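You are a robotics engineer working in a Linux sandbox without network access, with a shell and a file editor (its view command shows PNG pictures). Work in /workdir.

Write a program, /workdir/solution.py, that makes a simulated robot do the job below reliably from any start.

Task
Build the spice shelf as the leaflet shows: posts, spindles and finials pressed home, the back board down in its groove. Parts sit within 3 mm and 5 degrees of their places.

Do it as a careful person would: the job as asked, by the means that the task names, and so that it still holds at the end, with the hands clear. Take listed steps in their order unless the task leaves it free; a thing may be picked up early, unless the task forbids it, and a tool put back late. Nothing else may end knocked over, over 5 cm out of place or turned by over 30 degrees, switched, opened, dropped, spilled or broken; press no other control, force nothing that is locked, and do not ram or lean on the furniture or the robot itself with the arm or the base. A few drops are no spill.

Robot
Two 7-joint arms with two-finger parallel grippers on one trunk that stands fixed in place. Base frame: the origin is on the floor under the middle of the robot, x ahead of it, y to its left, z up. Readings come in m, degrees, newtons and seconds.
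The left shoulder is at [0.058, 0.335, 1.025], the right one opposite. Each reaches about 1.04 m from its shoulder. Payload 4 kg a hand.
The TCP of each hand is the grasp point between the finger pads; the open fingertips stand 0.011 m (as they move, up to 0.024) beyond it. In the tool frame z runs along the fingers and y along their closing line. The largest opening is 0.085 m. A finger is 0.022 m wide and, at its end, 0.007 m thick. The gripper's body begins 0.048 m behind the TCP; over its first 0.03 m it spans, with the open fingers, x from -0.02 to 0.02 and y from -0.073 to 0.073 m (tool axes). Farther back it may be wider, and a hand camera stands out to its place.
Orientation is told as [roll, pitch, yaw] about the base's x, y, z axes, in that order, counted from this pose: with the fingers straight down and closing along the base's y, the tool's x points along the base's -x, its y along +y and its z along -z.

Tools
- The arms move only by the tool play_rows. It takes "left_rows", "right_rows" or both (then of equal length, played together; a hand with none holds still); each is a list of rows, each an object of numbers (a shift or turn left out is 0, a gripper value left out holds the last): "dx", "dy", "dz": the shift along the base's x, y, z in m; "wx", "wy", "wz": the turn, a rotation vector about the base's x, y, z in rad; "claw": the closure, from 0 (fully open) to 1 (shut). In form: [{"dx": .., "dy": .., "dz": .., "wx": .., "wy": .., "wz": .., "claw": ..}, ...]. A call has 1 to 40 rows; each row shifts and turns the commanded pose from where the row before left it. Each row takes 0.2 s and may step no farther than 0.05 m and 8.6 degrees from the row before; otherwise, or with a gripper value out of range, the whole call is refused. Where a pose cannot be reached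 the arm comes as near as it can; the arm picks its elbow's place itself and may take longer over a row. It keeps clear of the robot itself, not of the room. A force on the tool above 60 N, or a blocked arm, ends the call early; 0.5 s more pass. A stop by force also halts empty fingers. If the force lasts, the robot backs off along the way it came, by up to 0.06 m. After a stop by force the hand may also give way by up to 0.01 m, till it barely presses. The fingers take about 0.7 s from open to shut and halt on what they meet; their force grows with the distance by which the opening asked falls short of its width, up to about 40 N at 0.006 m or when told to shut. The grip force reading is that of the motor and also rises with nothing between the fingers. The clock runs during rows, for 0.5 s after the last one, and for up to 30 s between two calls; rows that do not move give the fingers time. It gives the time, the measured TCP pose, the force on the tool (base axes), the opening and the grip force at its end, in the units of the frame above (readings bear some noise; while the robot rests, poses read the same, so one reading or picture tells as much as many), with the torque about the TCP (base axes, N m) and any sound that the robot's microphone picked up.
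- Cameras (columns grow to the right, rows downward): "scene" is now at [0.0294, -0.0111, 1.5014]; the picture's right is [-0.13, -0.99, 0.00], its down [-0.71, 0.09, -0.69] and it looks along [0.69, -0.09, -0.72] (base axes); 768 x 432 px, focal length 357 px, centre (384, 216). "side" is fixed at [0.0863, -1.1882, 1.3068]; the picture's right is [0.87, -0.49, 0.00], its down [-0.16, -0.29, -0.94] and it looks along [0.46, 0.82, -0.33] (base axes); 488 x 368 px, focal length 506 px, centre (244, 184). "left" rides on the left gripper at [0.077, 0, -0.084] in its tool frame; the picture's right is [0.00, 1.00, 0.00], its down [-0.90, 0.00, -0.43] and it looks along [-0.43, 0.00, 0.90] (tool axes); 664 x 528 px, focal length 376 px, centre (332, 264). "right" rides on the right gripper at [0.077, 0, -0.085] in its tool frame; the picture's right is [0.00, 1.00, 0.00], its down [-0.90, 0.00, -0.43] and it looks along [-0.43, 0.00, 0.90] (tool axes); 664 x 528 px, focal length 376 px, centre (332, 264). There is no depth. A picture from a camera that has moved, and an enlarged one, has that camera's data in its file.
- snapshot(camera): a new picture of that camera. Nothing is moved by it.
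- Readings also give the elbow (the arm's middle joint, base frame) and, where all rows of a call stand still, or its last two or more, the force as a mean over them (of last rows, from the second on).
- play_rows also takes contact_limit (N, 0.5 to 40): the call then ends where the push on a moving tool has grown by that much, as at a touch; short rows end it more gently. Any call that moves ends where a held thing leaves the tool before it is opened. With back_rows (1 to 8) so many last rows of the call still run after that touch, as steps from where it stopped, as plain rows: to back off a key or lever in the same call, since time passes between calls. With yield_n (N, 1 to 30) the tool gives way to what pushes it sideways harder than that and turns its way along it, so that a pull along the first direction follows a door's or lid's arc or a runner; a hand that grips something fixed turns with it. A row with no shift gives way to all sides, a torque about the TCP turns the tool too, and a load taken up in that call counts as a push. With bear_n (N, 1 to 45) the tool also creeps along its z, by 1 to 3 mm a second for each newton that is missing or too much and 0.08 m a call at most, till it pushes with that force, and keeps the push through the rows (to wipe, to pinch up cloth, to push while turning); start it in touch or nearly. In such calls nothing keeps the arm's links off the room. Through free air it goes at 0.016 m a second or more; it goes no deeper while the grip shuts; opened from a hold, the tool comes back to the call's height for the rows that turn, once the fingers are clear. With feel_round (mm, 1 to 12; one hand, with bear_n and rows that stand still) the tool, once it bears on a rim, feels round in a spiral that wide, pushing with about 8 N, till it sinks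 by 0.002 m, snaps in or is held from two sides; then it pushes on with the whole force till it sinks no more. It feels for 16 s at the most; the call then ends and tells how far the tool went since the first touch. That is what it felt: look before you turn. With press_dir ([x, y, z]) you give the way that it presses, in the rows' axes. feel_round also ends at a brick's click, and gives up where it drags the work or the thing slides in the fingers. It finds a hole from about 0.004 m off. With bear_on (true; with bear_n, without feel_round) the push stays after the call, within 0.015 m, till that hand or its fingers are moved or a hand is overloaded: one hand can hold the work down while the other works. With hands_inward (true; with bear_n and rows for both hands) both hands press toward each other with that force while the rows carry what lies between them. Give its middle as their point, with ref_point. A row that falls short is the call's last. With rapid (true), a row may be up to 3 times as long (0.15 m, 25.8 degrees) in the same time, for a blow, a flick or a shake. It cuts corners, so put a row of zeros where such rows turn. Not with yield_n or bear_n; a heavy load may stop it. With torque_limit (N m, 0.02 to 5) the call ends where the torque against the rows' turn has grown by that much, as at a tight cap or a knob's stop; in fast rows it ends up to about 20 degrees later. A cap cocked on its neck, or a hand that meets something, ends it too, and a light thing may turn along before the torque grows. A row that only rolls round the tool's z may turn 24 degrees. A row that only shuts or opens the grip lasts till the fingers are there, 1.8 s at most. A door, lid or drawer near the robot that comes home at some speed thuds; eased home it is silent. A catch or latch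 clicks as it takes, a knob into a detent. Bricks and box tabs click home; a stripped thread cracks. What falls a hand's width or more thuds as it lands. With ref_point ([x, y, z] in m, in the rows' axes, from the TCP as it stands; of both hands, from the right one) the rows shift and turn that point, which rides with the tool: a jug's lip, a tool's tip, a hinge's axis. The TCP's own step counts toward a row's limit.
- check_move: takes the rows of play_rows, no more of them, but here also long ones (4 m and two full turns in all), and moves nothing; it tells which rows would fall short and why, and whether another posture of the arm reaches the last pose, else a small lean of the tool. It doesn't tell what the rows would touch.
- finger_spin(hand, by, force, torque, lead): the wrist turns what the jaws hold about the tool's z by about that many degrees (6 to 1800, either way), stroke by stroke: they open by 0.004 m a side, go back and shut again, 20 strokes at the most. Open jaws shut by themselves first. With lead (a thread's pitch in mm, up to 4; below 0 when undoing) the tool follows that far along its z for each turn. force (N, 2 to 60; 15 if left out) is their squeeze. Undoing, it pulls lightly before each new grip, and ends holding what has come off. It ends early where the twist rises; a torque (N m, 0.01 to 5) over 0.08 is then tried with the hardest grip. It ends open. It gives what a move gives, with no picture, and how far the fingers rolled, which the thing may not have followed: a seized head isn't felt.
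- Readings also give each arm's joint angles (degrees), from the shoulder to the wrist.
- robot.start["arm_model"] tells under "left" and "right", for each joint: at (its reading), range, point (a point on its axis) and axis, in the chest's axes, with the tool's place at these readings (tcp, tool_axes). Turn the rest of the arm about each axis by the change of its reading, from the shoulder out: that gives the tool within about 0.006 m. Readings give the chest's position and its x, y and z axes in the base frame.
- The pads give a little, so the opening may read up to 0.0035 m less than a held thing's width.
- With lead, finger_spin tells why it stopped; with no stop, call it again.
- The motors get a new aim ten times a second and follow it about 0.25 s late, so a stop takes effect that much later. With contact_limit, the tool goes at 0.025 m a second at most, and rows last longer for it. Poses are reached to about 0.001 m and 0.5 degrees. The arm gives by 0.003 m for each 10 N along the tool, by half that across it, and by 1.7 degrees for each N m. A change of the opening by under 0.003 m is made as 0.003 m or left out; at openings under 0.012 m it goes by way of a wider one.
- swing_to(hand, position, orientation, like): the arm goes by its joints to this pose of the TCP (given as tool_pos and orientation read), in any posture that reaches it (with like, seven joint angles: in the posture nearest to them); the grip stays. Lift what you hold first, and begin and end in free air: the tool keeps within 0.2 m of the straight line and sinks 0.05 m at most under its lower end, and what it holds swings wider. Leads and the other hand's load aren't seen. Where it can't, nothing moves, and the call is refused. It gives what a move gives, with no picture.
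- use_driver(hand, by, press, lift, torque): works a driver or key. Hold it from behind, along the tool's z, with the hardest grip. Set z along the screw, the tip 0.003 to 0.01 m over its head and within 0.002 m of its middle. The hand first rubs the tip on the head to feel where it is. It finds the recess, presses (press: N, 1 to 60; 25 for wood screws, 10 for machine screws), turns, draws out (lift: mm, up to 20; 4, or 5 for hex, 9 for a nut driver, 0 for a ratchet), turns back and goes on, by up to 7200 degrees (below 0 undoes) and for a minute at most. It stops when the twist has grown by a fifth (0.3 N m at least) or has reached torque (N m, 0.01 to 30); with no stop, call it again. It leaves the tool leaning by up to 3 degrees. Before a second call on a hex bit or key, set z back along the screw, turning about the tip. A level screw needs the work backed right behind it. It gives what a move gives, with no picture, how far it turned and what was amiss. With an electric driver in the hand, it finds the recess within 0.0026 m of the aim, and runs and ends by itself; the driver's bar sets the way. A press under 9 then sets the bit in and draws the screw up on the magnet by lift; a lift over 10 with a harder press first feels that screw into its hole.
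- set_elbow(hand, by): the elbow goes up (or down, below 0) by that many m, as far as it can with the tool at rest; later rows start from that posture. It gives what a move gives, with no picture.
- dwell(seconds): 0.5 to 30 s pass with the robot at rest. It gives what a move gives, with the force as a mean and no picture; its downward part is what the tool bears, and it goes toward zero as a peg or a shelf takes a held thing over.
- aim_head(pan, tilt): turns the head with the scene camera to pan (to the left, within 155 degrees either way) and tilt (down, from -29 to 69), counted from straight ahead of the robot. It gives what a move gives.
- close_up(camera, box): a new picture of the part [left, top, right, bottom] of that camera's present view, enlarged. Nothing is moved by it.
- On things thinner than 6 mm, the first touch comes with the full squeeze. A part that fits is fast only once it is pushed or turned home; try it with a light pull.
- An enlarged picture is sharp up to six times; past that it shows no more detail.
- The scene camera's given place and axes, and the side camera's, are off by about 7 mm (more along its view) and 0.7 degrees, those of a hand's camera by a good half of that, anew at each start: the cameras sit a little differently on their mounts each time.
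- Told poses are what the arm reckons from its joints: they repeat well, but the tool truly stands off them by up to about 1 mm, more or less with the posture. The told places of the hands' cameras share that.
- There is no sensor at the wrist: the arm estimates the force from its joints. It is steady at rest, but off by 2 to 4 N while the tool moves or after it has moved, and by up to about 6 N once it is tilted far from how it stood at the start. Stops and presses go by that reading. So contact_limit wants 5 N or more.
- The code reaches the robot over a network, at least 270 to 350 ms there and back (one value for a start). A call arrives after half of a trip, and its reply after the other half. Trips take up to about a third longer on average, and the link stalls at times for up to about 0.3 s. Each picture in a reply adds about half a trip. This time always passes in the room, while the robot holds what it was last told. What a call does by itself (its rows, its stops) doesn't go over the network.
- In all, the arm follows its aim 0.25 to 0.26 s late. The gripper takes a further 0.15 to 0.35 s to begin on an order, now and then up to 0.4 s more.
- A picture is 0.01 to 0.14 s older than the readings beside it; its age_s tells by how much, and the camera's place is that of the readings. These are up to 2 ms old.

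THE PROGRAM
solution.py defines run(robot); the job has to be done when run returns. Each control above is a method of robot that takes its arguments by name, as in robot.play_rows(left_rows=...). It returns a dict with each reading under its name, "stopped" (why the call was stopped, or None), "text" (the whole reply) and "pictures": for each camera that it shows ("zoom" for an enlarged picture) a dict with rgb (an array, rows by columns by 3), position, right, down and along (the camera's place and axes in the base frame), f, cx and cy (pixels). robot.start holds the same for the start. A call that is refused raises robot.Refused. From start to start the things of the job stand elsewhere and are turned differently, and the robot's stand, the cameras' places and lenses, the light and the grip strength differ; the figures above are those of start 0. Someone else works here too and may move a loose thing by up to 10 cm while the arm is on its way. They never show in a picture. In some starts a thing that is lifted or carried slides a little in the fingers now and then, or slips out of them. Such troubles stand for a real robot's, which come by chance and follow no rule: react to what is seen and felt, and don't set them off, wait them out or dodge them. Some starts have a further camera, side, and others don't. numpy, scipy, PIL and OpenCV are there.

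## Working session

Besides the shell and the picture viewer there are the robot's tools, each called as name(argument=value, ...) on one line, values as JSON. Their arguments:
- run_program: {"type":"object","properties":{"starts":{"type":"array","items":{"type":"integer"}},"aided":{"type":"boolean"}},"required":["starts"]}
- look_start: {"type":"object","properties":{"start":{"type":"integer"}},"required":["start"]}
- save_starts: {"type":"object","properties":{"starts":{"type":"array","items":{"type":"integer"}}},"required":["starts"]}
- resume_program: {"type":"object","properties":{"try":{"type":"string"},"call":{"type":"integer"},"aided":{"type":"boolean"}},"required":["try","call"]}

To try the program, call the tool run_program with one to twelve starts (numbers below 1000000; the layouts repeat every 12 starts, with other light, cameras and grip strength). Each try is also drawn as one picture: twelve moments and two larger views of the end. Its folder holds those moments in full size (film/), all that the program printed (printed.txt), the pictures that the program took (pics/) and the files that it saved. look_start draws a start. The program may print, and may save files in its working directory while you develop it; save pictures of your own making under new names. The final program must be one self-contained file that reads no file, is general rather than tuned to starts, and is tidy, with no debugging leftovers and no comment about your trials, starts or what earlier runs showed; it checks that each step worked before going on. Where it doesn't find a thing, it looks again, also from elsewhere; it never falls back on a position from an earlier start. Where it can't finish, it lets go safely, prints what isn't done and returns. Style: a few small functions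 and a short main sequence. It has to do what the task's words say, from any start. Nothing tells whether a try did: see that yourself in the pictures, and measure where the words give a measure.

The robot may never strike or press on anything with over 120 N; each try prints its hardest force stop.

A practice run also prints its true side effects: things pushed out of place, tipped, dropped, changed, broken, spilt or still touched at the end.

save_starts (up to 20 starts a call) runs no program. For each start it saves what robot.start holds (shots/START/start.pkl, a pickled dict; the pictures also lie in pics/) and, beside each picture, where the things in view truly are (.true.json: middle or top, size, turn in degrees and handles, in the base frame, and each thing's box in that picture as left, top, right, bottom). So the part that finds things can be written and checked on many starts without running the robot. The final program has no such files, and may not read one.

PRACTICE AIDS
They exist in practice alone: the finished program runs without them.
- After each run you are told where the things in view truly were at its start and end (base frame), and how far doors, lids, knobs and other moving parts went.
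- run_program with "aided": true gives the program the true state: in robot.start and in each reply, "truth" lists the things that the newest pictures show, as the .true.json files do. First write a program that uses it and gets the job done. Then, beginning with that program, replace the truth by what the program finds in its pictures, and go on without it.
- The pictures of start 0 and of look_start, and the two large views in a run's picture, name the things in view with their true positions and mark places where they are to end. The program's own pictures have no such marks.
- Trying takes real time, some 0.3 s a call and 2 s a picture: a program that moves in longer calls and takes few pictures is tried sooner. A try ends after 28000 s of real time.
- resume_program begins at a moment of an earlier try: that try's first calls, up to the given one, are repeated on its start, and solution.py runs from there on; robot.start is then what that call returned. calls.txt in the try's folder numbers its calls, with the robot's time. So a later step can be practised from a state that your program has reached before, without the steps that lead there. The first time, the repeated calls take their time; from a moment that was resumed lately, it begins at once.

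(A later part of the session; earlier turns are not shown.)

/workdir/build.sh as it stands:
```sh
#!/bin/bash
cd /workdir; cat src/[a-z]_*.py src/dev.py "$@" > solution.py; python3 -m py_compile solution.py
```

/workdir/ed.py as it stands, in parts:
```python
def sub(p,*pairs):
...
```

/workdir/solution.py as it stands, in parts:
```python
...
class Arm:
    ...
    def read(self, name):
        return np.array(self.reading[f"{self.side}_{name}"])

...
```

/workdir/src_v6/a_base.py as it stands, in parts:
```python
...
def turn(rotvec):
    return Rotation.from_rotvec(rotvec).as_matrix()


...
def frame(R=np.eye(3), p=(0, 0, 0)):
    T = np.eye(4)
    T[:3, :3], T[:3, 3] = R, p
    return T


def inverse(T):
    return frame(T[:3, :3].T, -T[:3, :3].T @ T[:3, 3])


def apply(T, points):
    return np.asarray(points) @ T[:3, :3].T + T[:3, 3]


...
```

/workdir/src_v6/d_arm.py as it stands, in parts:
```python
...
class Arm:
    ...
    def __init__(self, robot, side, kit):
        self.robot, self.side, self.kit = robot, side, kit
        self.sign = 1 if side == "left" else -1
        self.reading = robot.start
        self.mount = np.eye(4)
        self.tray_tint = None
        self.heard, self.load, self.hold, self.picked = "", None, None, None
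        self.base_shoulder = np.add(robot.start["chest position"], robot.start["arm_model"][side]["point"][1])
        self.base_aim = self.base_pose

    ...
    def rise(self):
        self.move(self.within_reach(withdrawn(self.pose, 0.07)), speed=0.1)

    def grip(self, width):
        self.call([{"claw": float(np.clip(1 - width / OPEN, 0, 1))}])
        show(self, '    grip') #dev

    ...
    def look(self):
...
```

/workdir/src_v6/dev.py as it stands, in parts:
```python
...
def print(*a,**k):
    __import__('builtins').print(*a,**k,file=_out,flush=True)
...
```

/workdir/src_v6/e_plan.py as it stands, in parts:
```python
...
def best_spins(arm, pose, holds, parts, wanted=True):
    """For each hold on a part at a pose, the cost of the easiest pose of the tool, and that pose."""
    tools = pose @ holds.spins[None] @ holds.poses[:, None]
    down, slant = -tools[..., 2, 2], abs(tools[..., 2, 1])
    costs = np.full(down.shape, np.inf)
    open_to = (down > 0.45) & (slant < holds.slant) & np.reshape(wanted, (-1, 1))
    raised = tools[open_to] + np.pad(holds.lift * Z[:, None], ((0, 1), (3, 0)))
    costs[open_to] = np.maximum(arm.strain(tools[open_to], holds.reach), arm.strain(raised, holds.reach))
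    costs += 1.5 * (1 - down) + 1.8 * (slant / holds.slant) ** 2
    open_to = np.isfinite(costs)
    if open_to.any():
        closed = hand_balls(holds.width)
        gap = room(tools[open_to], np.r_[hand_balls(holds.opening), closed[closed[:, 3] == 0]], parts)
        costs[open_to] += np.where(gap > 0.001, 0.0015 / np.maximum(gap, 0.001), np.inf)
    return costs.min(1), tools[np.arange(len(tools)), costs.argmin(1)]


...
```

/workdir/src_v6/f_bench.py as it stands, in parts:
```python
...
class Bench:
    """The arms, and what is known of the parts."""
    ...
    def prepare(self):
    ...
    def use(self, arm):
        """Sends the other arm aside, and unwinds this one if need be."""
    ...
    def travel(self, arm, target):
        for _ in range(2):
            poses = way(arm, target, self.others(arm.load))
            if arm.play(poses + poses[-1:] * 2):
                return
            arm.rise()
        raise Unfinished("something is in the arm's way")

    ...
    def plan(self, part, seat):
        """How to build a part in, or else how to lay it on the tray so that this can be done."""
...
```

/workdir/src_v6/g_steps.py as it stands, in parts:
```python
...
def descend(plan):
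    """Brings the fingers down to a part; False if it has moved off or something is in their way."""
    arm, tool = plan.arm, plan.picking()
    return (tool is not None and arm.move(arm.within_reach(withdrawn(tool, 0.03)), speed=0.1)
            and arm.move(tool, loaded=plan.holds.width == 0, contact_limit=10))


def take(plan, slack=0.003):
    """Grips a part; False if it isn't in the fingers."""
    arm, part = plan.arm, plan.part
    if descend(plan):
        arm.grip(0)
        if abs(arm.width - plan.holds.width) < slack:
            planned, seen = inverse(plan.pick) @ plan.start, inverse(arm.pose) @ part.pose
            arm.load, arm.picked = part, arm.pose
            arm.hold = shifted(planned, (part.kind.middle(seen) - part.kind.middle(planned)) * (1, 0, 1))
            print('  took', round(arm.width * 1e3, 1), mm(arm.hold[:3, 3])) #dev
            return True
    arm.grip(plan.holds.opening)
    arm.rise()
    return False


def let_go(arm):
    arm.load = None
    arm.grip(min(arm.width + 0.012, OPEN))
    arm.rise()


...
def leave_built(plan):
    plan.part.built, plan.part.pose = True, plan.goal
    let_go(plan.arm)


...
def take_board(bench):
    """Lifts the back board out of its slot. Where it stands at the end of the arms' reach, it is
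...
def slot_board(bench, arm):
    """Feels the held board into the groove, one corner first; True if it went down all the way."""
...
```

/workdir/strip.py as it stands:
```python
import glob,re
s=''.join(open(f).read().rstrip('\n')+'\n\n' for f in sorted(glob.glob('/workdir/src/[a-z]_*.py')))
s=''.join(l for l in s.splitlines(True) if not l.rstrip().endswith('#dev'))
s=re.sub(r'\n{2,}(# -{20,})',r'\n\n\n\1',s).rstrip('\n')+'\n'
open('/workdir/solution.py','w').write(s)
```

```bash
cd /workdir; awk '/PLAN finial/{f=1} f' runs/024_start601/log.txt | grep -v -e '^      ' -e holes -e follow | sed 's/ off \[[^]]*\] \[[^]]*\]//; s/ q \[[^]]*\]//' | grep -E 'PLAN|pick|took|DROP|grip|view|SEEN|snap' | cut -c1-220 | head -90
```

```text
PLAN finial left direct w20 cost 2.2 part [-135. -265.   -7.] [0. 0. 1.] 
   pick p[-138 -262   13] tilt 30 az -54 cam az -54 z 0.5 | place p[-42 164  88] tilt 30 az -20 cam az -20 z 0.5 | hold [-11.2   0.   28.8]
    grip l t 516.5 p [-38.2   4.5 134.2] F [1.7 0.2 0.4] w 32.3
    view 44 | finial [-136 -264   -7] tilt 0
    grip l t 526.2 p [-139.1 -260.7   12.5] F [ 0.8  1.3 -0.1] w 20.1
  took 20.1 [-11.2   0.   28.7]
    view 45 | finial [-136 -264   -7] tilt 0
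    play DROPPED l t 531.3 p [-117.5  -41.9   72.3] F [-1.1 -0.2 -0.4] w 0.0 stopped in row 19 (left hand): the held thing left the tool; the commanded pose is now the measured one
    grip l t 532.8 p [-117.5  -41.8   72.4] F [-1.2  0.  -0.6] w 11.9
    grip l t 539.0 p [-143.3  -23.5  191.7] F [0.8 2.2 2.8] w 85.1
    view 46
PLAN finial right relay w20 cost 8.9 part [-189.  -63.  -20.] [ 0.98 -0.22  0.  ] 
   pick p[-182  -64   -2] tilt 0 az -129 cam az -13 z -0.0 | place p[-105 -195   10] tilt 0 az 18 cam az 135 z -0.0 | hold [-17.5  -0.   18. ]
    grip r t 548.6 p [-325.7 -549.2  299.4] F [ 1.4  0.4 -2.6] w 31.4
    view 47 | finial [-188  -63  -20] tilt 94
    grip r t 559.4 p [-180.7  -63.6   -1.3] F [ 1.2 -1.  -1.3] w 20.1
  took 20.1 [-18.   -0.   18.7]
    play DROPPED r t 561.6 p [-163.7  -92.5   22.6] F [ 1.2  1.5 -2.6] w 0.0 stopped in row 7 (right hand): the held thing left the tool; the commanded pose is now the measured one
    grip r t 563.0 p [-163.7  -92.6   22.6] F [ 1.3  1.3 -3. ] w 11.9
    grip r t 569.6 p [-193.  -104.8  190.9] F [ 2.2 -2.6 -1.8] w 84.8
    view 48
PLAN finial right relay w20 cost 8.9 part [-199. -106.  -20.] [ 0.97 -0.25  0.  ] 
   pick p[-192 -108   -2] tilt 0 az -131 cam az -14 z -0.0 | place p[-105 -195   10] tilt 0 az 18 cam az 135 z -0.0 | hold [-17.5  -0.   18. ]
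    grip r t 574.8 p [-193.  -104.8  190.9] F [ 2.3 -2.7 -1.7] w 31.7
    view 49 | finial [-199 -106  -20] tilt 95
    grip r t 584.3 p [-192.9 -107.2   -2.4] F [ 2.2 -2.  -0.3] w 20.1
  took 20.1 [-17.3  -0.   17.5]
    grip r t 593.8 p [-104.1 -195.3   10. ] F [ 2.6 -0.8 -2.5] w 31.7
PLAN finial right direct w20 cost 5.7 part [-100. -200.   -8.] [-0.7   0.71  0.  ] 
   pick p[-109 -191   10] tilt 50 az -45 cam az 135 z -0.8 | place p[-56 162  80] tilt 40 az -0 cam az -0 z 0.6 | hold [-1.   0.  29.6]
    grip r t 597.0 p [-103.9 -194.3   79.8] F [ 2.  -0.4 -1.8] w 31.7
    view 50 | finial [-100 -200   -8] tilt 95
    grip r t 606.1 p [-109.6 -191.1   10.5] F [-1.7 -0.9 -2. ] w 20.1
  took 20.1 [-0.9  0.  29.7]
    view 51 | finial [-101 -200   -8] tilt 94
    play DROPPED r t 608.6 p [-109.9 -128.    43.8] F [-0.4  1.1 -3.9] w 0.0 stopped in row 7 (right hand): the held thing left the tool; the commanded pose is now the measured one
    grip r t 610.1 p [-109.8 -128.1   43.8] F [-0.3  0.7 -3.9] w 11.9
    grip r t 619.1 p [-140.5 -137.9  191. ] F [ 2.4 -1.1 -2.4] w 85.1
    view 52
PLAN finial right relay w22 cost 9.6 part [ -80. -148.   -8.] [-0.4   0.92  0.  ] 
   pick p[ -85 -148   10] tilt 0 az 0 cam az 3 z 0.0 | place p[-105 -202   10] tilt 0 az 0 cam az 25 z 0.0 | hold [ 8.8 10.3 17.8]
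    grip r t 623.2 p [-141.  -137.7  191. ] F [ 2.3 -1.1 -2.4] w 32.7
    view 53 | spindle [ -39 -119   23] tilt 0 | finial [ -80 -146   -8] tilt 94 | post [ -38 -161   29] tilt 0
    grip r t 632.0 p [ -83.7 -148.     9.8] F [ 1.3 -1.8 -1.9] w 25.1
    grip r t 633.5 p [ -83.7 -148.     9.8] F [ 1.3 -1.6 -1.9] w 32.7
    grip r t 640.0 p [-108.5 -155.7  190.8] F [ 0.9 -0.2 -3.3] w 85.1
    view 54
PLAN finial right relay w22 cost 9.6 part [ -80. -148.   -8.] [-0.42  0.91  0.  ] 
   pick p[ -85 -148   10] tilt 0 az 0 cam az 5 z 0.0 | place p[-105 -202   10] tilt 0 az 0 cam az 25 z 0.0 | hold [ 8.8 10.3 17.8]
    grip r t 643.9 p [-108.6 -155.6  190.8] F [ 0.9 -0.2 -3.2] w 32.7
    view 55 | spindle [ -39 -119   23] tilt 0 | finial [ -81 -146   -8] tilt 94 | post [ -39 -161   29] tilt 0
    grip r t 652.7 p [ -84.  -147.1   10.4] F [ 2.3  0.2 -0.9] w 25.1
    grip r t 654.1 p [ -84.  -147.1   10.3] F [ 2.2  0.3 -1.5] w 32.7
    grip r t 660.7 p [-109.1 -155.3  190.5] F [ 1.7 -1.8 -2.4] w 85.1
    view 56
PLAN finial right relay w22 cost 9.6 part [ -80. -147.   -8.] [-0.41  0.91  0.  ] 
   pick p[ -85 -147   10] tilt 0 az 0 cam az 4 z 0.0 | place p[-105 -202   10] tilt 0 az 0 cam az 25 z 0.0 | hold [ 8.8 10.3 17.8]
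    grip r t 664.6 p [-109.2 -155.6  190.6] F [ 1.7 -1.7 -2.5] w 32.7
    view 57 | spindle [ -39 -120   23] tilt 0 | finial [ -81 -147   -8] tilt 94 | post [ -39 -162   29] tilt 0
    grip r t 673.3 p [ -84.7 -146.8    9.5] F [ 2.5 -0.7 -2.8] w 25.1
    grip r t 674.8 p [ -84.7 -146.7    9.5] F [ 2.4 -0.7 -2.8] w 33.7
    grip r t 681.4 p [-109.6 -155.6  190.8] F [ 1.7 -0.2 -2.7] w 85.1
    view 58
  SEEN 58 finial None [ -80. -146.   -7.] err [1. 0. 1.] -94
PLAN finial right direct w20 cost 2.5 part [ -80. -146.   -7.] [0. 0. 1.] 
   pick p[ -84 -146   13] tilt 30 az 6 cam az 6 z 0.5 | place p[-42 159  88] tilt 30 az 40 cam az 40 z 0.5 | hold [-11.2  -0.   28.8]
    grip r t 684.4 p [-109.4 -155.7  190.8] F [ 1.6 -0.3 -2.8] w 30.7
    view 59 | spindle [ -39 -120   23] tilt 0 | post [ -38 -162   29] tilt 0
  SEEN 59 finial True [ -80. -145.   -7.] err [0. 1. 1.] -94
    grip r t 693.0 p [ -84. -145.   13.] F [ 1.5 -0.8 -2.6] w 25.1
    grip r t 694.8 p [ -84. -145.   13.] F [ 1.4 -0.7 -2.8] w 30.7
    grip r t 701.4 p [-110.6 -153.   191.3] F [ 1.9 -1.  -2.7] w 84.8
    view 60
PLAN finial right relay w22 cost 9.6 part [ -79. -145.   -8.] [-0.36  0.93  0.  ] 
   pick p[ -84 -145   10] tilt 0 az 0 cam az 1 z 0.0 | place p[-105 -202   10] tilt 0 az 0 cam az 25 z 0.0 | hold [ 8.8 10.3 17.8]
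    grip r t 705.1 p [-110.4 -153.1  191.3] F [ 1.7 -0.8 -2.8] w 33.3
    view 61 | spindle [ -38 -120   23] tilt 0 | finial [ -80 -145   -8] tilt 94 | post [ -38 -162   29] tilt 0
    grip r t 713.9 p [ -83.6 -145.3   10.1] F [ 1.9 -1.  -2.7] w 25.1
    grip r t 715.1 p [ -83.6 -145.2   10.1] F [ 1.9 -0.8 -2.9] w 33.7
    grip r t 721.9 p [-109.8 -153.5  191.4] F [ 3.1 -2.6 -3. ] w 85.1
    view 62
PLAN finial right relay w22 cost 9.6 part [ -79. -144.   -8.] [-0.34  0.94  0.  ] 
   pick p[ -84 -144   10] tilt 0 az 0 cam az 0 z 0.0 | place p[-105 -202   10] tilt 0 az 0 cam az 25 z 0.0 | hold [ 8.8 10.3 17.8]
    grip r t 725.7 p [-110.  -153.2  191.4] F [ 3.2 -2.7 -2.9] w 33.7
    view 63 | spindle [ -39 -120   23] tilt 0 | post [ -38 -162   29] tilt 0
  SEEN 63 finial False [ -79. -144.   -8.] err [-11.  68.   0.] -4
    grip r t 733.8 p [-110.2 -153.2  122.7] F [ 2.  -0.9 -3.6] w 85.1
    view 64
  SEEN 64 finial False [ -79. -144.   -8.] err [-11.  68.   0.] -4
    view 65
```

```bash
cd /workdir; cat ed.py; python3 - <<'E'
from ed import sub
sub('g_steps.py','''    arm, part = plan.arm, plan.part
    if descend(plan):
        arm.grip(0)
        if abs(arm.width - plan.holds.width) < slack:
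            planned, seen = inverse(plan.pick) @ plan.start, inverse(arm.pose) @ part.pose
''','''    arm, part, planned = plan.arm, plan.part, inverse(plan.pick) @ plan.start
    if descend(plan):
        arm.grip(0)
        if -slack < arm.width - plan.holds.width and arm.width < np.ptp(apply(planned, part.kind.solids)[..., 1]) + slack:
            seen = inverse(arm.pose) @ part.pose
''','''    arm.grip(plan.holds.opening)
    arm.rise()
    return False
''','''    arm.tried.append(plan.pick)
    arm.grip(plan.holds.opening)
    arm.rise()
    return False
''')
sub('d_arm.py','''        self.heard, self.load, self.hold, self.picked = "", None, None, None
''','''        self.heard, self.load, self.hold, self.picked, self.tried = "", None, None, None, []
''')
sub('e_plan.py','''    open_to = np.isfinite(costs)
''','''    for failed in arm.tried:
        costs += 3 * (abs((tools - failed) * (1, 1, 1, 20)).max((2, 3)) < 0.25)
    open_to = np.isfinite(costs)
''')
E
./build.sh
```

```text
def sub(p,*pairs):
    p='/workdir/src/'+p;s=open(p).read()
    for a,b in zip(pairs[::2],pairs[1::2]):
        if isinstance(a,tuple):
            i=s.index(a[0]);j=s.index(a[1],i) if a[1] else len(s);s=s[:i]+b+s[j:]
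        else:
            assert a in s,(p,a);s=s.replace(a,b)
    open(p,'w').write(s)
```

View /workdir/runs/024_start601/film.png

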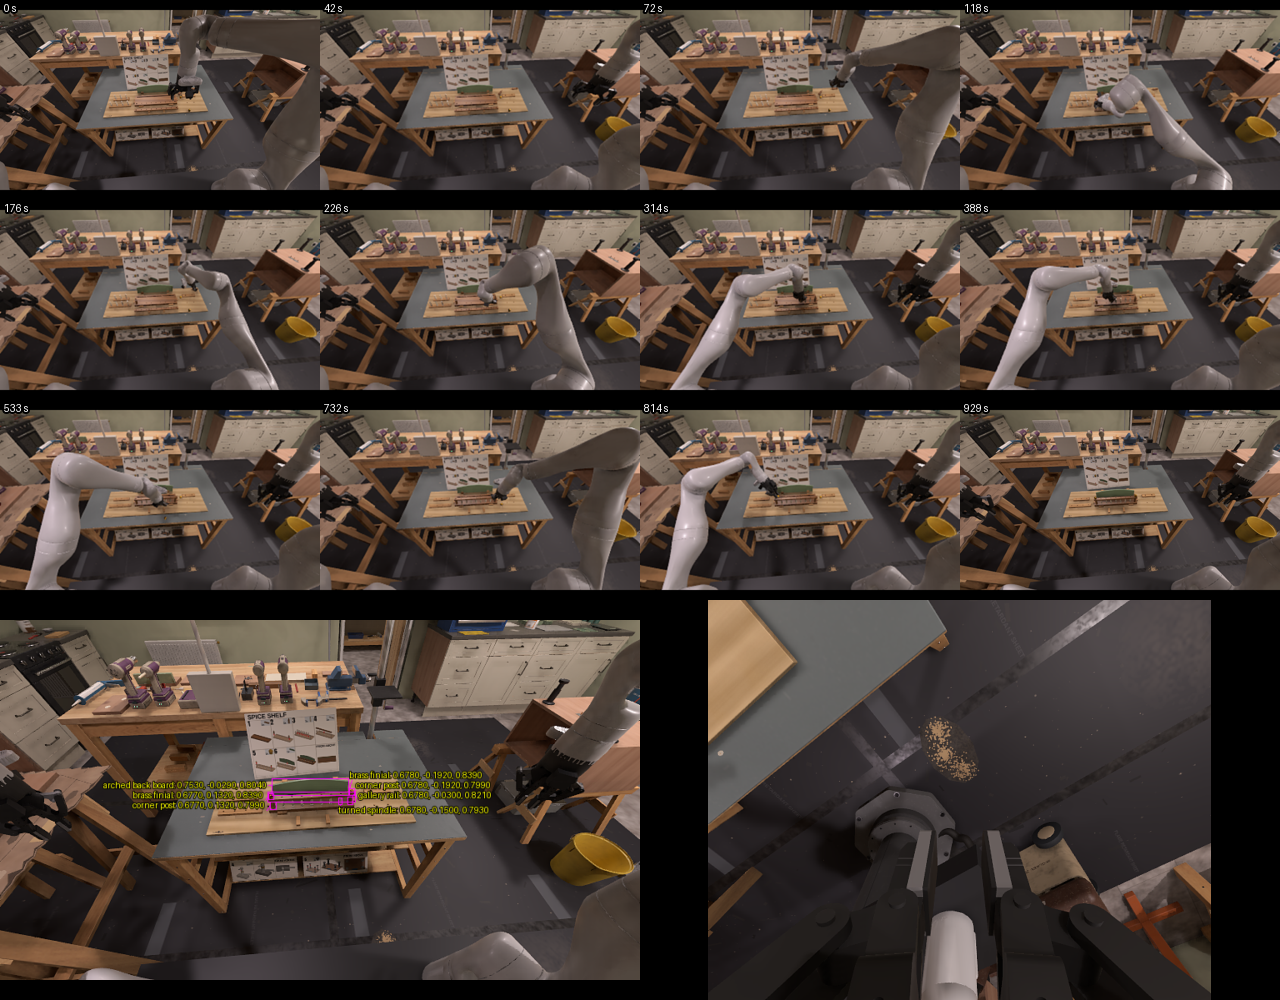

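```bash
cd /workdir; grep -l 'left the tool' runs/0{14,16,17,18,20,24}_*/log.txt 2>/dev/null | tr '\n' ' '; echo; cat > exp13.py <<'E'

# practice only: endurance test of the board step
def run(robot):
    Bench.search=lambda *a,**k:None
    bench=Bench(robot);bench.prepare()
    for i in range(6):
        try:
            plan=take_board(bench)
            if not plan: print('RESULT notake');continue
            arm=plan.arm
            if i:
                T=frame(turn(-np.radians(7)*Y),(0.075,0,0.015))@inverse(arm.hold)
                bench.travel(arm,T)
            ok=[slot_board(bench,arm)]
            while not ok[-1] and len(ok)<3: ok.append(slot_board(bench,arm))
            print('RESULT',i,ok)
            leave_built(plan);bench.board.built=False
        except Dropped:
            print('RESULT',i,'drop');bench.busy.look();let_go(bench.busy)
        except Unfinished as e:
            print('RESULT',i,e);break
    bench.use(None)
E
./build.sh exp13.py
```

```text
runs/014_start15/log.txt runs/017_start202/log.txt runs/020_start300/log.txt runs/020_start302/log.txt runs/020_start304/log.txt runs/020_start305/log.txt runs/020_start306/log.txt runs/020_start309/log.txt runs/024_start601/log.txt runs/024_start602/log.txt runs/024_start607/log.txt 
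```

run_program(starts=[15,202,300,302,304,305,601,607], aided=true)

```text
start 15: the program ran to its end; ended at 419 s after 194 calls; force stops 0; side effects: none; picture: runs/025_start15/film.png
truly, at the start (base frame, m): gallery rail middle [0.605, -0.03, 0.77], turned -90.0 degrees; arched back board middle [0.825, -0.03, 0.796], turned -90.0 degrees; turned spindle middle [0.675, 0.34, 0.786], turned -90.0 degrees; turned spindle middle [0.675, 0.294, 0.786], turned -90.0 degrees; turned spindle middle [0.675, 0.248, 0.786], turned -90.0 degrees; turned spindle middle [0.675, 0.202, 0.786], turned -90.0 degrees; turned spindle middle [0.75, 0.317, 0.786], turned -90.0 degrees; turned spindle middle [0.75, 0.271, 0.786], turned -90.0 degrees; turned spindle middle [0.75, 0.225, 0.786], turned -90.0 degrees; corner post middle [0.773, -0.259, 0.762], turned 31.0 degrees; brass finial middle [0.592, -0.266, 0.763], turned -162.0 degrees; corner post middle [0.788, -0.389, 0.762], turned 91.0 degrees; brass finial middle [0.703, -0.298, 0.763], turned 18.0 degrees; oak shelf board middle [0.715, -0.03, 0.761], turned -90.0 degrees; shelf kit board middle [0.715, -0.03, 0.756], turned -90.0 degrees
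truly, at the end (base frame, m): gallery rail middle [0.605, -0.03, 0.77], turned -90.0 degrees; arched back board middle [0.753, -0.029, 0.804], turned -90.0 degrees; turned spindle middle [0.675, 0.34, 0.786], turned -90.0 degrees; turned spindle middle [0.675, 0.294, 0.786], turned -90.0 degrees; turned spindle middle [0.675, 0.248, 0.786], turned -90.0 degrees; turned spindle middle [0.675, 0.202, 0.786], turned -90.0 degrees; turned spindle middle [0.75, 0.317, 0.786], turned -90.0 degrees; turned spindle middle [0.75, 0.271, 0.786], turned -90.0 degrees; turned spindle middle [0.75, 0.225, 0.786], turned -90.0 degrees; corner post middle [0.773, -0.249, 0.762], turned 88.0 degrees; brass finial middle [0.592, -0.266, 0.763], turned -162.0 degrees; corner post middle [0.79, -0.39, 0.762], turned -51.0 degrees; brass finial middle [0.703, -0.298, 0.763], turned 18.0 degrees; lettered mug middle [0.44, 0.995, 0.978], turned -38.0 degrees

start 202: the program ran to its end; ended at 394 s after 194 calls; force stops 0; side effects: none; picture: runs/025_start202/film.png
truly, at the start (base frame, m): gallery rail middle [0.605, -0.03, 0.77], turned -90.0 degrees; arched back board middle [0.825, -0.03, 0.796], turned -90.0 degrees; turned spindle middle [0.675, 0.34, 0.786], turned -90.0 degrees; turned spindle middle [0.675, 0.294, 0.786], turned -90.0 degrees; turned spindle middle [0.675, 0.248, 0.786], turned -90.0 degrees; turned spindle middle [0.675, 0.202, 0.786], turned -90.0 degrees; turned spindle middle [0.75, 0.317, 0.786], turned -90.0 degrees; turned spindle middle [0.75, 0.271, 0.786], turned -90.0 degrees; turned spindle middle [0.75, 0.225, 0.786], turned -90.0 degrees; corner post middle [0.739, -0.259, 0.762], turned 30.0 degrees; brass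 finial middle [0.576, -0.281, 0.763], turned 103.0 degrees; corner post middle [0.814, -0.345, 0.762], turned 154.0 degrees; brass finial middle [0.633, -0.299, 0.763], turned -27.0 degrees; oak shelf board middle [0.715, -0.03, 0.761], turned -90.0 degrees; shelf kit board middle [0.715, -0.03, 0.756], turned -90.0 degrees
truly, at the end (base frame, m): gallery rail middle [0.605, -0.03, 0.77], turned -90.0 degrees; arched back board middle [0.753, -0.029, 0.804], turned -90.0 degrees; turned spindle middle [0.675, 0.34, 0.786], turned -90.0 degrees; turned spindle middle [0.675, 0.294, 0.786], turned -90.0 degrees; turned spindle middle [0.675, 0.248, 0.786], turned -90.0 degrees; turned spindle middle [0.675, 0.202, 0.786], turned -90.0 degrees; turned spindle middle [0.75, 0.317, 0.786], turned -90.0 degrees; turned spindle middle [0.75, 0.271, 0.786], turned -90.0 degrees; turned spindle middle [0.75, 0.225, 0.786], turned -90.0 degrees; corner post middle [0.739, -0.249, 0.762], turned 88.0 degrees; brass finial middle [0.576, -0.281, 0.763], turned 103.0 degrees; corner post middle [0.809, -0.354, 0.762], turned -119.0 degrees; brass finial middle [0.633, -0.299, 0.763], turned -26.0 degrees; lettered mug middle [0.44, 0.995, 0.978], turned -38.0 degrees

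start 300: the program ran to its end; ended at 404 s after 194 calls; force stops 0; side effects: none; picture: runs/025_start300/film.png
truly, at the start (base frame, m): gallery rail middle [0.605, -0.13, 0.77], turned -90.0 degrees; arched back board middle [0.825, -0.13, 0.796], turned -90.0 degrees; turned spindle middle [0.675, 0.24, 0.786], turned -90.0 degrees; turned spindle middle [0.675, 0.194, 0.786], turned -90.0 degrees; turned spindle middle [0.675, 0.148, 0.786], turned -90.0 degrees; turned spindle middle [0.675, 0.102, 0.786], turned -90.0 degrees; turned spindle middle [0.75, 0.217, 0.786], turned -90.0 degrees; turned spindle middle [0.75, 0.171, 0.786], turned -90.0 degrees; turned spindle middle [0.75, 0.125, 0.786], turned -90.0 degrees; corner post middle [0.77, -0.358, 0.762], turned 177.0 degrees; brass finial middle [0.685, -0.37, 0.763], turned -143.0 degrees; corner post middle [0.825, -0.482, 0.762], turned -111.0 degrees; brass finial middle [0.511, -0.237, 0.75], turned 35.0 degrees; oak shelf board middle [0.715, -0.13, 0.761], turned -90.0 degrees; shelf kit board middle [0.715, -0.13, 0.756], turned -90.0 degrees
truly, at the end (base frame, m): gallery rail middle [0.605, -0.13, 0.77], turned -90.0 degrees; arched back board middle [0.753, -0.129, 0.804], turned -90.0 degrees; turned spindle middle [0.675, 0.24, 0.786], turned -90.0 degrees; turned spindle middle [0.675, 0.194, 0.786], turned -90.0 degrees; turned spindle middle [0.675, 0.148, 0.786], turned -90.0 degrees; turned spindle middle [0.675, 0.102, 0.786], turned -90.0 degrees; turned spindle middle [0.75, 0.217, 0.786], turned -90.0 degrees; turned spindle middle [0.75, 0.171, 0.786], turned -90.0 degrees; turned spindle middle [0.75, 0.125, 0.786], turned -90.0 degrees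; corner post middle [0.768, -0.359, 0.762], turned -132.0 degrees; brass finial middle [0.685, -0.37, 0.763], turned -143.0 degrees; corner post middle [0.816, -0.487, 0.762], turned -149.0 degrees; brass finial middle [0.511, -0.237, 0.75], turned 35.0 degrees; lettered mug middle [0.44, 0.895, 0.978], turned -38.0 degrees

start 302: the program ran to its end; ended at 408 s after 194 calls; force stops 0; side effects: none; picture: runs/025_start302/film.png
truly, at the start (base frame, m): gallery rail middle [0.605, -0.03, 0.77], turned -90.0 degrees; arched back board middle [0.825, -0.03, 0.796], turned -90.0 degrees; turned spindle middle [0.675, 0.34, 0.786], turned -90.0 degrees; turned spindle middle [0.675, 0.294, 0.786], turned -90.0 degrees; turned spindle middle [0.675, 0.248, 0.786], turned -90.0 degrees; turned spindle middle [0.675, 0.202, 0.786], turned -90.0 degrees; turned spindle middle [0.75, 0.317, 0.786], turned -90.0 degrees; turned spindle middle [0.75, 0.271, 0.786], turned -90.0 degrees; turned spindle middle [0.75, 0.225, 0.786], turned -90.0 degrees; corner post middle [0.737, -0.248, 0.762], turned 45.0 degrees; brass finial middle [0.517, -0.315, 0.75], turned -88.0 degrees; corner post middle [0.773, -0.434, 0.762], turned 141.0 degrees; brass finial middle [0.613, -0.292, 0.763], turned -148.0 degrees; oak shelf board middle [0.715, -0.03, 0.761], turned -90.0 degrees; shelf kit board middle [0.715, -0.03, 0.756], turned -90.0 degrees
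truly, at the end (base frame, m): gallery rail middle [0.605, -0.03, 0.77], turned -90.0 degrees; arched back board middle [0.753, -0.029, 0.804], turned -90.0 degrees; turned spindle middle [0.675, 0.34, 0.786], turned -90.0 degrees; turned spindle middle [0.675, 0.294, 0.786], turned -90.0 degrees; turned spindle middle [0.675, 0.248, 0.786], turned -90.0 degrees; turned spindle middle [0.675, 0.202, 0.786], turned -90.0 degrees; turned spindle middle [0.75, 0.317, 0.786], turned -90.0 degrees; turned spindle middle [0.75, 0.271, 0.786], turned -90.0 degrees; turned spindle middle [0.75, 0.225, 0.786], turned -90.0 degrees; corner post middle [0.736, -0.238, 0.762], turned 96.0 degrees; brass finial middle [0.517, -0.315, 0.75], turned -88.0 degrees; corner post middle [0.775, -0.423, 0.762], turned 79.0 degrees; brass finial middle [0.613, -0.292, 0.763], turned -148.0 degrees

start 304: the program ran to its end; ended at 395 s after 194 calls; force stops 0; side effects: none; picture: runs/025_start304/film.png
truly, at the start (base frame, m): gallery rail middle [0.605, -0.03, 0.77], turned -90.0 degrees; arched back board middle [0.825, -0.03, 0.796], turned -90.0 degrees; turned spindle middle [0.675, 0.34, 0.786], turned -90.0 degrees; turned spindle middle [0.675, 0.294, 0.786], turned -90.0 degrees; turned spindle middle [0.675, 0.248, 0.786], turned -90.0 degrees; turned spindle middle [0.675, 0.202, 0.786], turned -90.0 degrees; turned spindle middle [0.75, 0.317, 0.786], turned -90.0 degrees; turned spindle middle [0.75, 0.271, 0.786], turned -90.0 degrees; turned spindle middle [0.75, 0.225, 0.786], turned -90.0 degrees; corner post middle [0.842, -0.239, 0.762], turned 142.0 degrees; brass finial middle [0.514, -0.22, 0.75], turned 90.0 degrees;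 corner post middle [0.785, -0.429, 0.762], turned 4.0 degrees; brass finial middle [0.646, -0.257, 0.763], turned 108.0 degrees; lettered mug middle [0.44, 0.995, 0.978], turned -38.0 degrees; oak shelf board middle [0.715, -0.03, 0.761], turned -90.0 degrees; shelf kit board middle [0.715, -0.03, 0.756], turned -90.0 degrees
truly, at the end (base frame, m): gallery rail middle [0.605, -0.03, 0.77], turned -90.0 degrees; arched back board middle [0.752, -0.029, 0.804], turned -90.0 degrees; turned spindle middle [0.675, 0.34, 0.786], turned -90.0 degrees; turned spindle middle [0.675, 0.294, 0.786], turned -90.0 degrees; turned spindle middle [0.675, 0.248, 0.786], turned -90.0 degrees; turned spindle middle [0.675, 0.202, 0.786], turned -90.0 degrees; turned spindle middle [0.75, 0.317, 0.786], turned -90.0 degrees; turned spindle middle [0.75, 0.271, 0.786], turned -90.0 degrees; turned spindle middle [0.75, 0.225, 0.786], turned -90.0 degrees; corner post middle [0.834, -0.232, 0.762], turned 138.0 degrees; brass finial middle [0.514, -0.22, 0.75], turned 90.0 degrees; corner post middle [0.787, -0.431, 0.762], turned -35.0 degrees; brass finial middle [0.646, -0.257, 0.763], turned 108.0 degrees; lettered mug middle [0.44, 0.995, 0.978], turned -38.0 degrees

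start 305: the program ran to its end; ended at 402 s after 197 calls; force stops 0; side effects: none; picture: runs/025_start305/film.png
truly, at the start (base frame, m): gallery rail middle [0.52, 0.406, 0.77], turned -45.0 degrees; arched back board middle [0.675, 0.562, 0.796], turned -45.0 degrees; turned spindle middle [0.308, 0.718, 0.786], turned -45.0 degrees; turned spindle middle [0.34, 0.685, 0.786], turned -45.0 degrees; turned spindle middle [0.373, 0.653, 0.786], turned -45.0 degrees; turned spindle middle [0.405, 0.62, 0.786], turned -45.0 degrees; turned spindle middle [0.377, 0.754, 0.786], turned -45.0 degrees; turned spindle middle [0.41, 0.722, 0.786], turned -45.0 degrees; turned spindle middle [0.442, 0.689, 0.786], turned -45.0 degrees; corner post middle [0.856, 0.369, 0.762], turned 122.0 degrees; brass finial middle [0.692, 0.235, 0.763], turned 135.0 degrees; corner post middle [0.905, 0.345, 0.762], turned -154.0 degrees; brass finial middle [0.718, 0.315, 0.763], turned 54.0 degrees; oak shelf board middle [0.598, 0.484, 0.761], turned -45.0 degrees; shelf kit board middle [0.598, 0.484, 0.756], turned -45.0 degrees; spice shelf leaflet middle [0.876, 0.624, 0.873], turned -52.0 degrees
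truly, at the end (base frame, m): gallery rail middle [0.52, 0.407, 0.77], turned -45.0 degrees; arched back board middle [0.623, 0.512, 0.804], turned -45.0 degrees; turned spindle middle [0.308, 0.718, 0.786], turned -45.0 degrees; turned spindle middle [0.34, 0.685, 0.786], turned -45.0 degrees; turned spindle middle [0.373, 0.653, 0.786], turned -45.0 degrees; turned spindle middle [0.405, 0.62, 0.786], turned -45.0 degrees; turned spindle middle [0.377, 0.755, 0.786], turned -45.0 degrees; turned spindle middle [0.409, 0.722, 0.786], turned -45.0 degrees; turned spindle middle [0.442, 0.689, 0.786], turned -45.0 degrees; corner post middle [0.847, 0.373, 0.762], turned 157.0 degrees; brass finial middle [0.691, 0.235, 0.763], turned 135.0 degrees; corner post middle [0.904, 0.347, 0.762], turned 116.0 degrees; brass finial middle [0.718, 0.315, 0.763], turned 54.0 degrees; oak shelf board middle [0.597, 0.485, 0.761], turned -45.0 degrees; shelf kit board middle [0.597, 0.484, 0.756], turned -45.0 degrees

start 601: the program ran to its end; ended at 408 s after 194 calls; force stops 0; side effects: none; picture: runs/025_start601/film.png
truly, at the start (base frame, m): gallery rail middle [0.605, -0.03, 0.77], turned -90.0 degrees; arched back board middle [0.825, -0.03, 0.796], turned -90.0 degrees; turned spindle middle [0.675, 0.34, 0.786], turned -90.0 degrees; turned spindle middle [0.675, 0.294, 0.786], turned -90.0 degrees; turned spindle middle [0.675, 0.248, 0.786], turned -90.0 degrees; turned spindle middle [0.675, 0.202, 0.786], turned -90.0 degrees; turned spindle middle [0.75, 0.317, 0.786], turned -90.0 degrees; turned spindle middle [0.75, 0.271, 0.786], turned -90.0 degrees; turned spindle middle [0.75, 0.225, 0.786], turned -90.0 degrees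; corner post middle [0.788, -0.261, 0.762], turned -67.0 degrees; brass finial middle [0.58, -0.295, 0.763], turned -64.0 degrees; corner post middle [0.831, -0.405, 0.762], turned 158.0 degrees; brass finial middle [0.73, -0.253, 0.763], turned 152.0 degrees; water bottle middle [0.581, 1.014, 1.046], turned 20.0 degrees; water bottle cap middle [0.581, 1.014, 1.168], turned 20.0 degrees; oak shelf board middle [0.715, -0.03, 0.761], turned -90.0 degrees
truly, at the end (base frame, m): gallery rail middle [0.605, -0.03, 0.77], turned -90.0 degrees; arched back board middle [0.752, -0.029, 0.804], turned -90.0 degrees; turned spindle middle [0.675, 0.34, 0.786], turned -90.0 degrees; turned spindle middle [0.675, 0.294, 0.786], turned -90.0 degrees; turned spindle middle [0.675, 0.248, 0.786], turned -90.0 degrees; turned spindle middle [0.675, 0.202, 0.786], turned -90.0 degrees; turned spindle middle [0.75, 0.317, 0.786], turned -90.0 degrees; turned spindle middle [0.75, 0.271, 0.786], turned -90.0 degrees; turned spindle middle [0.75, 0.225, 0.786], turned -90.0 degrees; corner post middle [0.782, -0.269, 0.762], turned -128.0 degrees; brass finial middle [0.58, -0.295, 0.763], turned -64.0 degrees; corner post middle [0.821, -0.406, 0.762], turned -174.0 degrees; brass finial middle [0.73, -0.253, 0.763], turned 152.0 degrees

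start 607: the program ran to its end; ended at 373 s after 187 calls; force stops 0; side effects: none; picture: runs/025_start607/film.png
truly, at the start (base frame, m): gallery rail middle [0.52, 0.406, 0.77], turned -45.0 degrees; arched back board middle [0.675, 0.562, 0.796], turned -45.0 degrees; turned spindle middle [0.308, 0.718, 0.786], turned -45.0 degrees; turned spindle middle [0.34, 0.685, 0.786], turned -45.0 degrees; turned spindle middle [0.373, 0.653, 0.786], turned -45.0 degrees; turned spindle middle [0.405, 0.62, 0.786], turned -45.0 degrees; turned spindle middle [0.377, 0.754, 0.786], turned -45.0 degrees; turned spindle middle [0.41, 0.722, 0.786], turned -45.0 degrees; turned spindle middle [0.442, 0.689, 0.786], turned -45.0 degrees; corner post middle [0.845, 0.38, 0.762], turned -149.0 degrees; brass finial middle [0.695, 0.269, 0.763], turned 133.0 degrees; corner post middle [0.926, 0.263, 0.762], turned -149.0 degrees; brass finial middle [0.691, 0.21, 0.763], turned -1.0 degrees; oak shelf board middle [0.598, 0.484, 0.761], turned -45.0 degrees; shelf kit board middle [0.598, 0.484, 0.756], turned -45.0 degrees
truly, at the end (base frame, m): gallery rail middle [0.52, 0.407, 0.77], turned -45.0 degrees; arched back board middle [0.623, 0.512, 0.804], turned -45.0 degrees; turned spindle middle [0.308, 0.718, 0.786], turned -45.0 degrees; turned spindle middle [0.34, 0.685, 0.786], turned -45.0 degrees; turned spindle middle [0.373, 0.653, 0.786], turned -45.0 degrees; turned spindle middle [0.405, 0.62, 0.786], turned -45.0 degrees; turned spindle middle [0.377, 0.754, 0.786], turned -45.0 degrees; turned spindle middle [0.409, 0.722, 0.786], turned -45.0 degrees; turned spindle middle [0.442, 0.689, 0.786], turned -45.0 degrees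; corner post middle [0.835, 0.38, 0.762], turned -175.0 degrees; brass finial middle [0.695, 0.269, 0.763], turned 133.0 degrees; corner post middle [0.921, 0.254, 0.762], turned -118.0 degrees; brass finial middle [0.691, 0.21, 0.763], turned -1.0 degrees; oak shelf board middle [0.597, 0.485, 0.761], turned -45.0 degrees; shelf kit board middle [0.597, 0.484, 0.756], turned -45.0 degrees
```

```bash
cd /workdir; for d in runs/025_*; do echo "${d##*start}: $(grep -h RESULT $d/log.txt | sed 's/RESULT //' | tr '\n' ' ') flat: $(grep -h '  flat' $d/log.txt | awk '{print $NF}' | tr -d ']' | tr '\n' ' ') depth: $(grep -h '  depth' $d/log.txt | sed 's/\[ */[/g' | awk '{print $4}' | tr -d ']' | tr '\n' ' ')"; done
```

```text
15: 0 [np.True_] 1 [np.True_] 2 [np.True_] 3 [np.True_] 4 [np.True_] 5 [np.True_]  flat: -0.4 -0.2 0.1 0.1 -0.6 -0.2  depth: -10. -10.1 -10. -10.2 -10.1 -10.2 
202: 0 [np.True_] 1 [np.True_] 2 [np.True_] 3 [np.True_] 4 [np.True_] 5 [np.True_]  flat: -0.2  -0.1 -0.2 0.3 -0.2  depth: -10.1 -10.2 -9.8 -9.8 -10.1 -10.1 
300: 0 [np.True_] 1 [np.True_] 2 [np.True_] 3 [np.True_] 4 [np.True_] 5 [np.True_]  flat: -0.4 -0.1 -0.1 -0.2 -0.2 -0.2  depth: -10.1 -10.1 -10. -9.8 -9.9 -9.6 
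302: 0 [np.True_] 1 [np.True_] 2 [np.True_] 3 [np.True_] 4 [np.True_] 5 [np.True_]  flat: -0.8  0.2 -0.2  0.1  depth: -9.8 -10. -10. -9.7 -9.9 -10.2 
304: 0 [np.True_] 1 [np.True_] 2 [np.True_] 3 [np.True_] 4 [np.True_] 5 [np.True_]  flat: -0.2 0.1 -0.1 -0.2  0.3  depth: -9.8 -10.1 -10. -10. -10.1 -10.1 
305: 0 [np.True_] 1 [np.True_] 2 [np.True_] 3 [np.False_, np.True_] 4 [np.True_] 5 [np.True_]  flat: -0.2  0.2 0.3 3.6    depth: -9.8 -9.9 -9.9 -6.3 -10.1 -10.2 -10. 
601: 0 [np.True_] 1 [np.True_] 2 [np.True_] 3 [np.True_] 4 [np.True_] 5 [np.True_]  flat: 3.7 0.1  -0.1 -0.2 -0.3  depth: -10.3 -10. -10.2 -10. -9.8 -10.1 
607: 0 [np.True_] 1 [np.True_] 2 [np.True_] 3 [np.True_] 4 [np.True_] 5 [np.True_]  flat: -0.1 -0.2 0.3 -0.1 0.1   depth: -9.9 -10.1 -10.2 -10.1 -10. -9.8 
```

```bash
cd /workdir; cat > lint.py <<'E'
import ast,re,collections
s=open('/workdir/solution.py').read();t=ast.parse(s)
for i,l in enumerate(s.split('\n'),1):
    if len(l)>120: print('long',i,len(l),l.strip()[:100])
names=collections.Counter(re.findall(r'[A-Za-z_]\w*',s))
for n in ast.walk(t):
    if isinstance(n,(ast.FunctionDef,ast.ClassDef)) and names[n.name]<2: print('unused',n.name)
    if isinstance(n,(ast.Import,ast.ImportFrom)):
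        for a in n.names:
            if names[(a.asname or a.name)]<2: print('unused import',a.name)
    if isinstance(n,ast.FunctionDef):
        st={x.id for x in ast.walk(n) if isinstance(x,ast.Name) and isinstance(x.ctx,ast.Store)}|{a.arg for a in n.args.args}
        ld={x.id for x in ast.walk(n) if isinstance(x,ast.Name) and isinstance(x.ctx,ast.Load)}
        if st-ld-{'_','self'}: print('unused local',n.name,st-ld-{'_','self'})
        if n.end_lineno-n.lineno>26: print('big',n.name,n.end_lineno-n.lineno)
for n in t.body:
    if isinstance(n,ast.Assign):
        for x in ast.walk(n):
            if isinstance(x,ast.Name) and isinstance(x.ctx,ast.Store) and names[x.id]<2: print('unused const',x.id)
at=collections.Counter((x.attr,type(x.ctx).__name__) for x in ast.walk(t) if isinstance(x,ast.Attribute))
print('attrs never read',[a for a,c in at if c=='Store' and (a,'Load') not in at]);print(len(s.split('\n')),'lines')
E
python3 strip.py; python3 lint.py
```

```text
long 353 122 SPINDLE_ROW = Kind("spindles", [solid for hole in HOLES[1:-1] for solid in apply(SPINDLE.standing(ho
long 424 125 rough = cv2.morphologyEx(np.sqrt(power), cv2.MORPH_CLOSE, np.ones((int(0.0045 * view.f / view.eye[2]
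long 425 122 most = np.where(region(view, PLAIN_OAK) & ~view.hidden, np.clip(rough / 0.012 - 2, -1, 1), ~region(v
long 454 122 return min(colour, edge) > 0.28 and colour + 3 * edge > 1.4 and self.view.shows(self.kind.middle(pos
long 627 121 half += [(0, h + 0.014, tip - 0.05, 0.017), (0, max(0.035, h + 0.012), tip - 0.072, 0.024), (0, 0.03
long 957 128 rated += [(frame(R, tip + offset - R[:, 2] * fingertip(0)), 0.3 * rank + abs(aside) + abs(np.sin(np.
long 1219 124 ring = np.array([np.r_[r * heading(a) + 0.008 * Z, 0] for a in range(0, 360, 15) for r in (0.01, 0.0
long 1223 124 spot = min(free, key=lambda p: abs(np.linalg.norm(p - arm.shoulder) - 0.65) + 0.3 * abs(p[1] - part.
long 1300 122 if -slack < arm.width - plan.holds.width and arm.width < np.ptp(apply(planned, part.kind.solids)[...
long 1339 121 """Lays the rail at one of some distances from the shelf, if it can be gripped, and sees where it ha
unused run
attrs never read []
1602 lines
```

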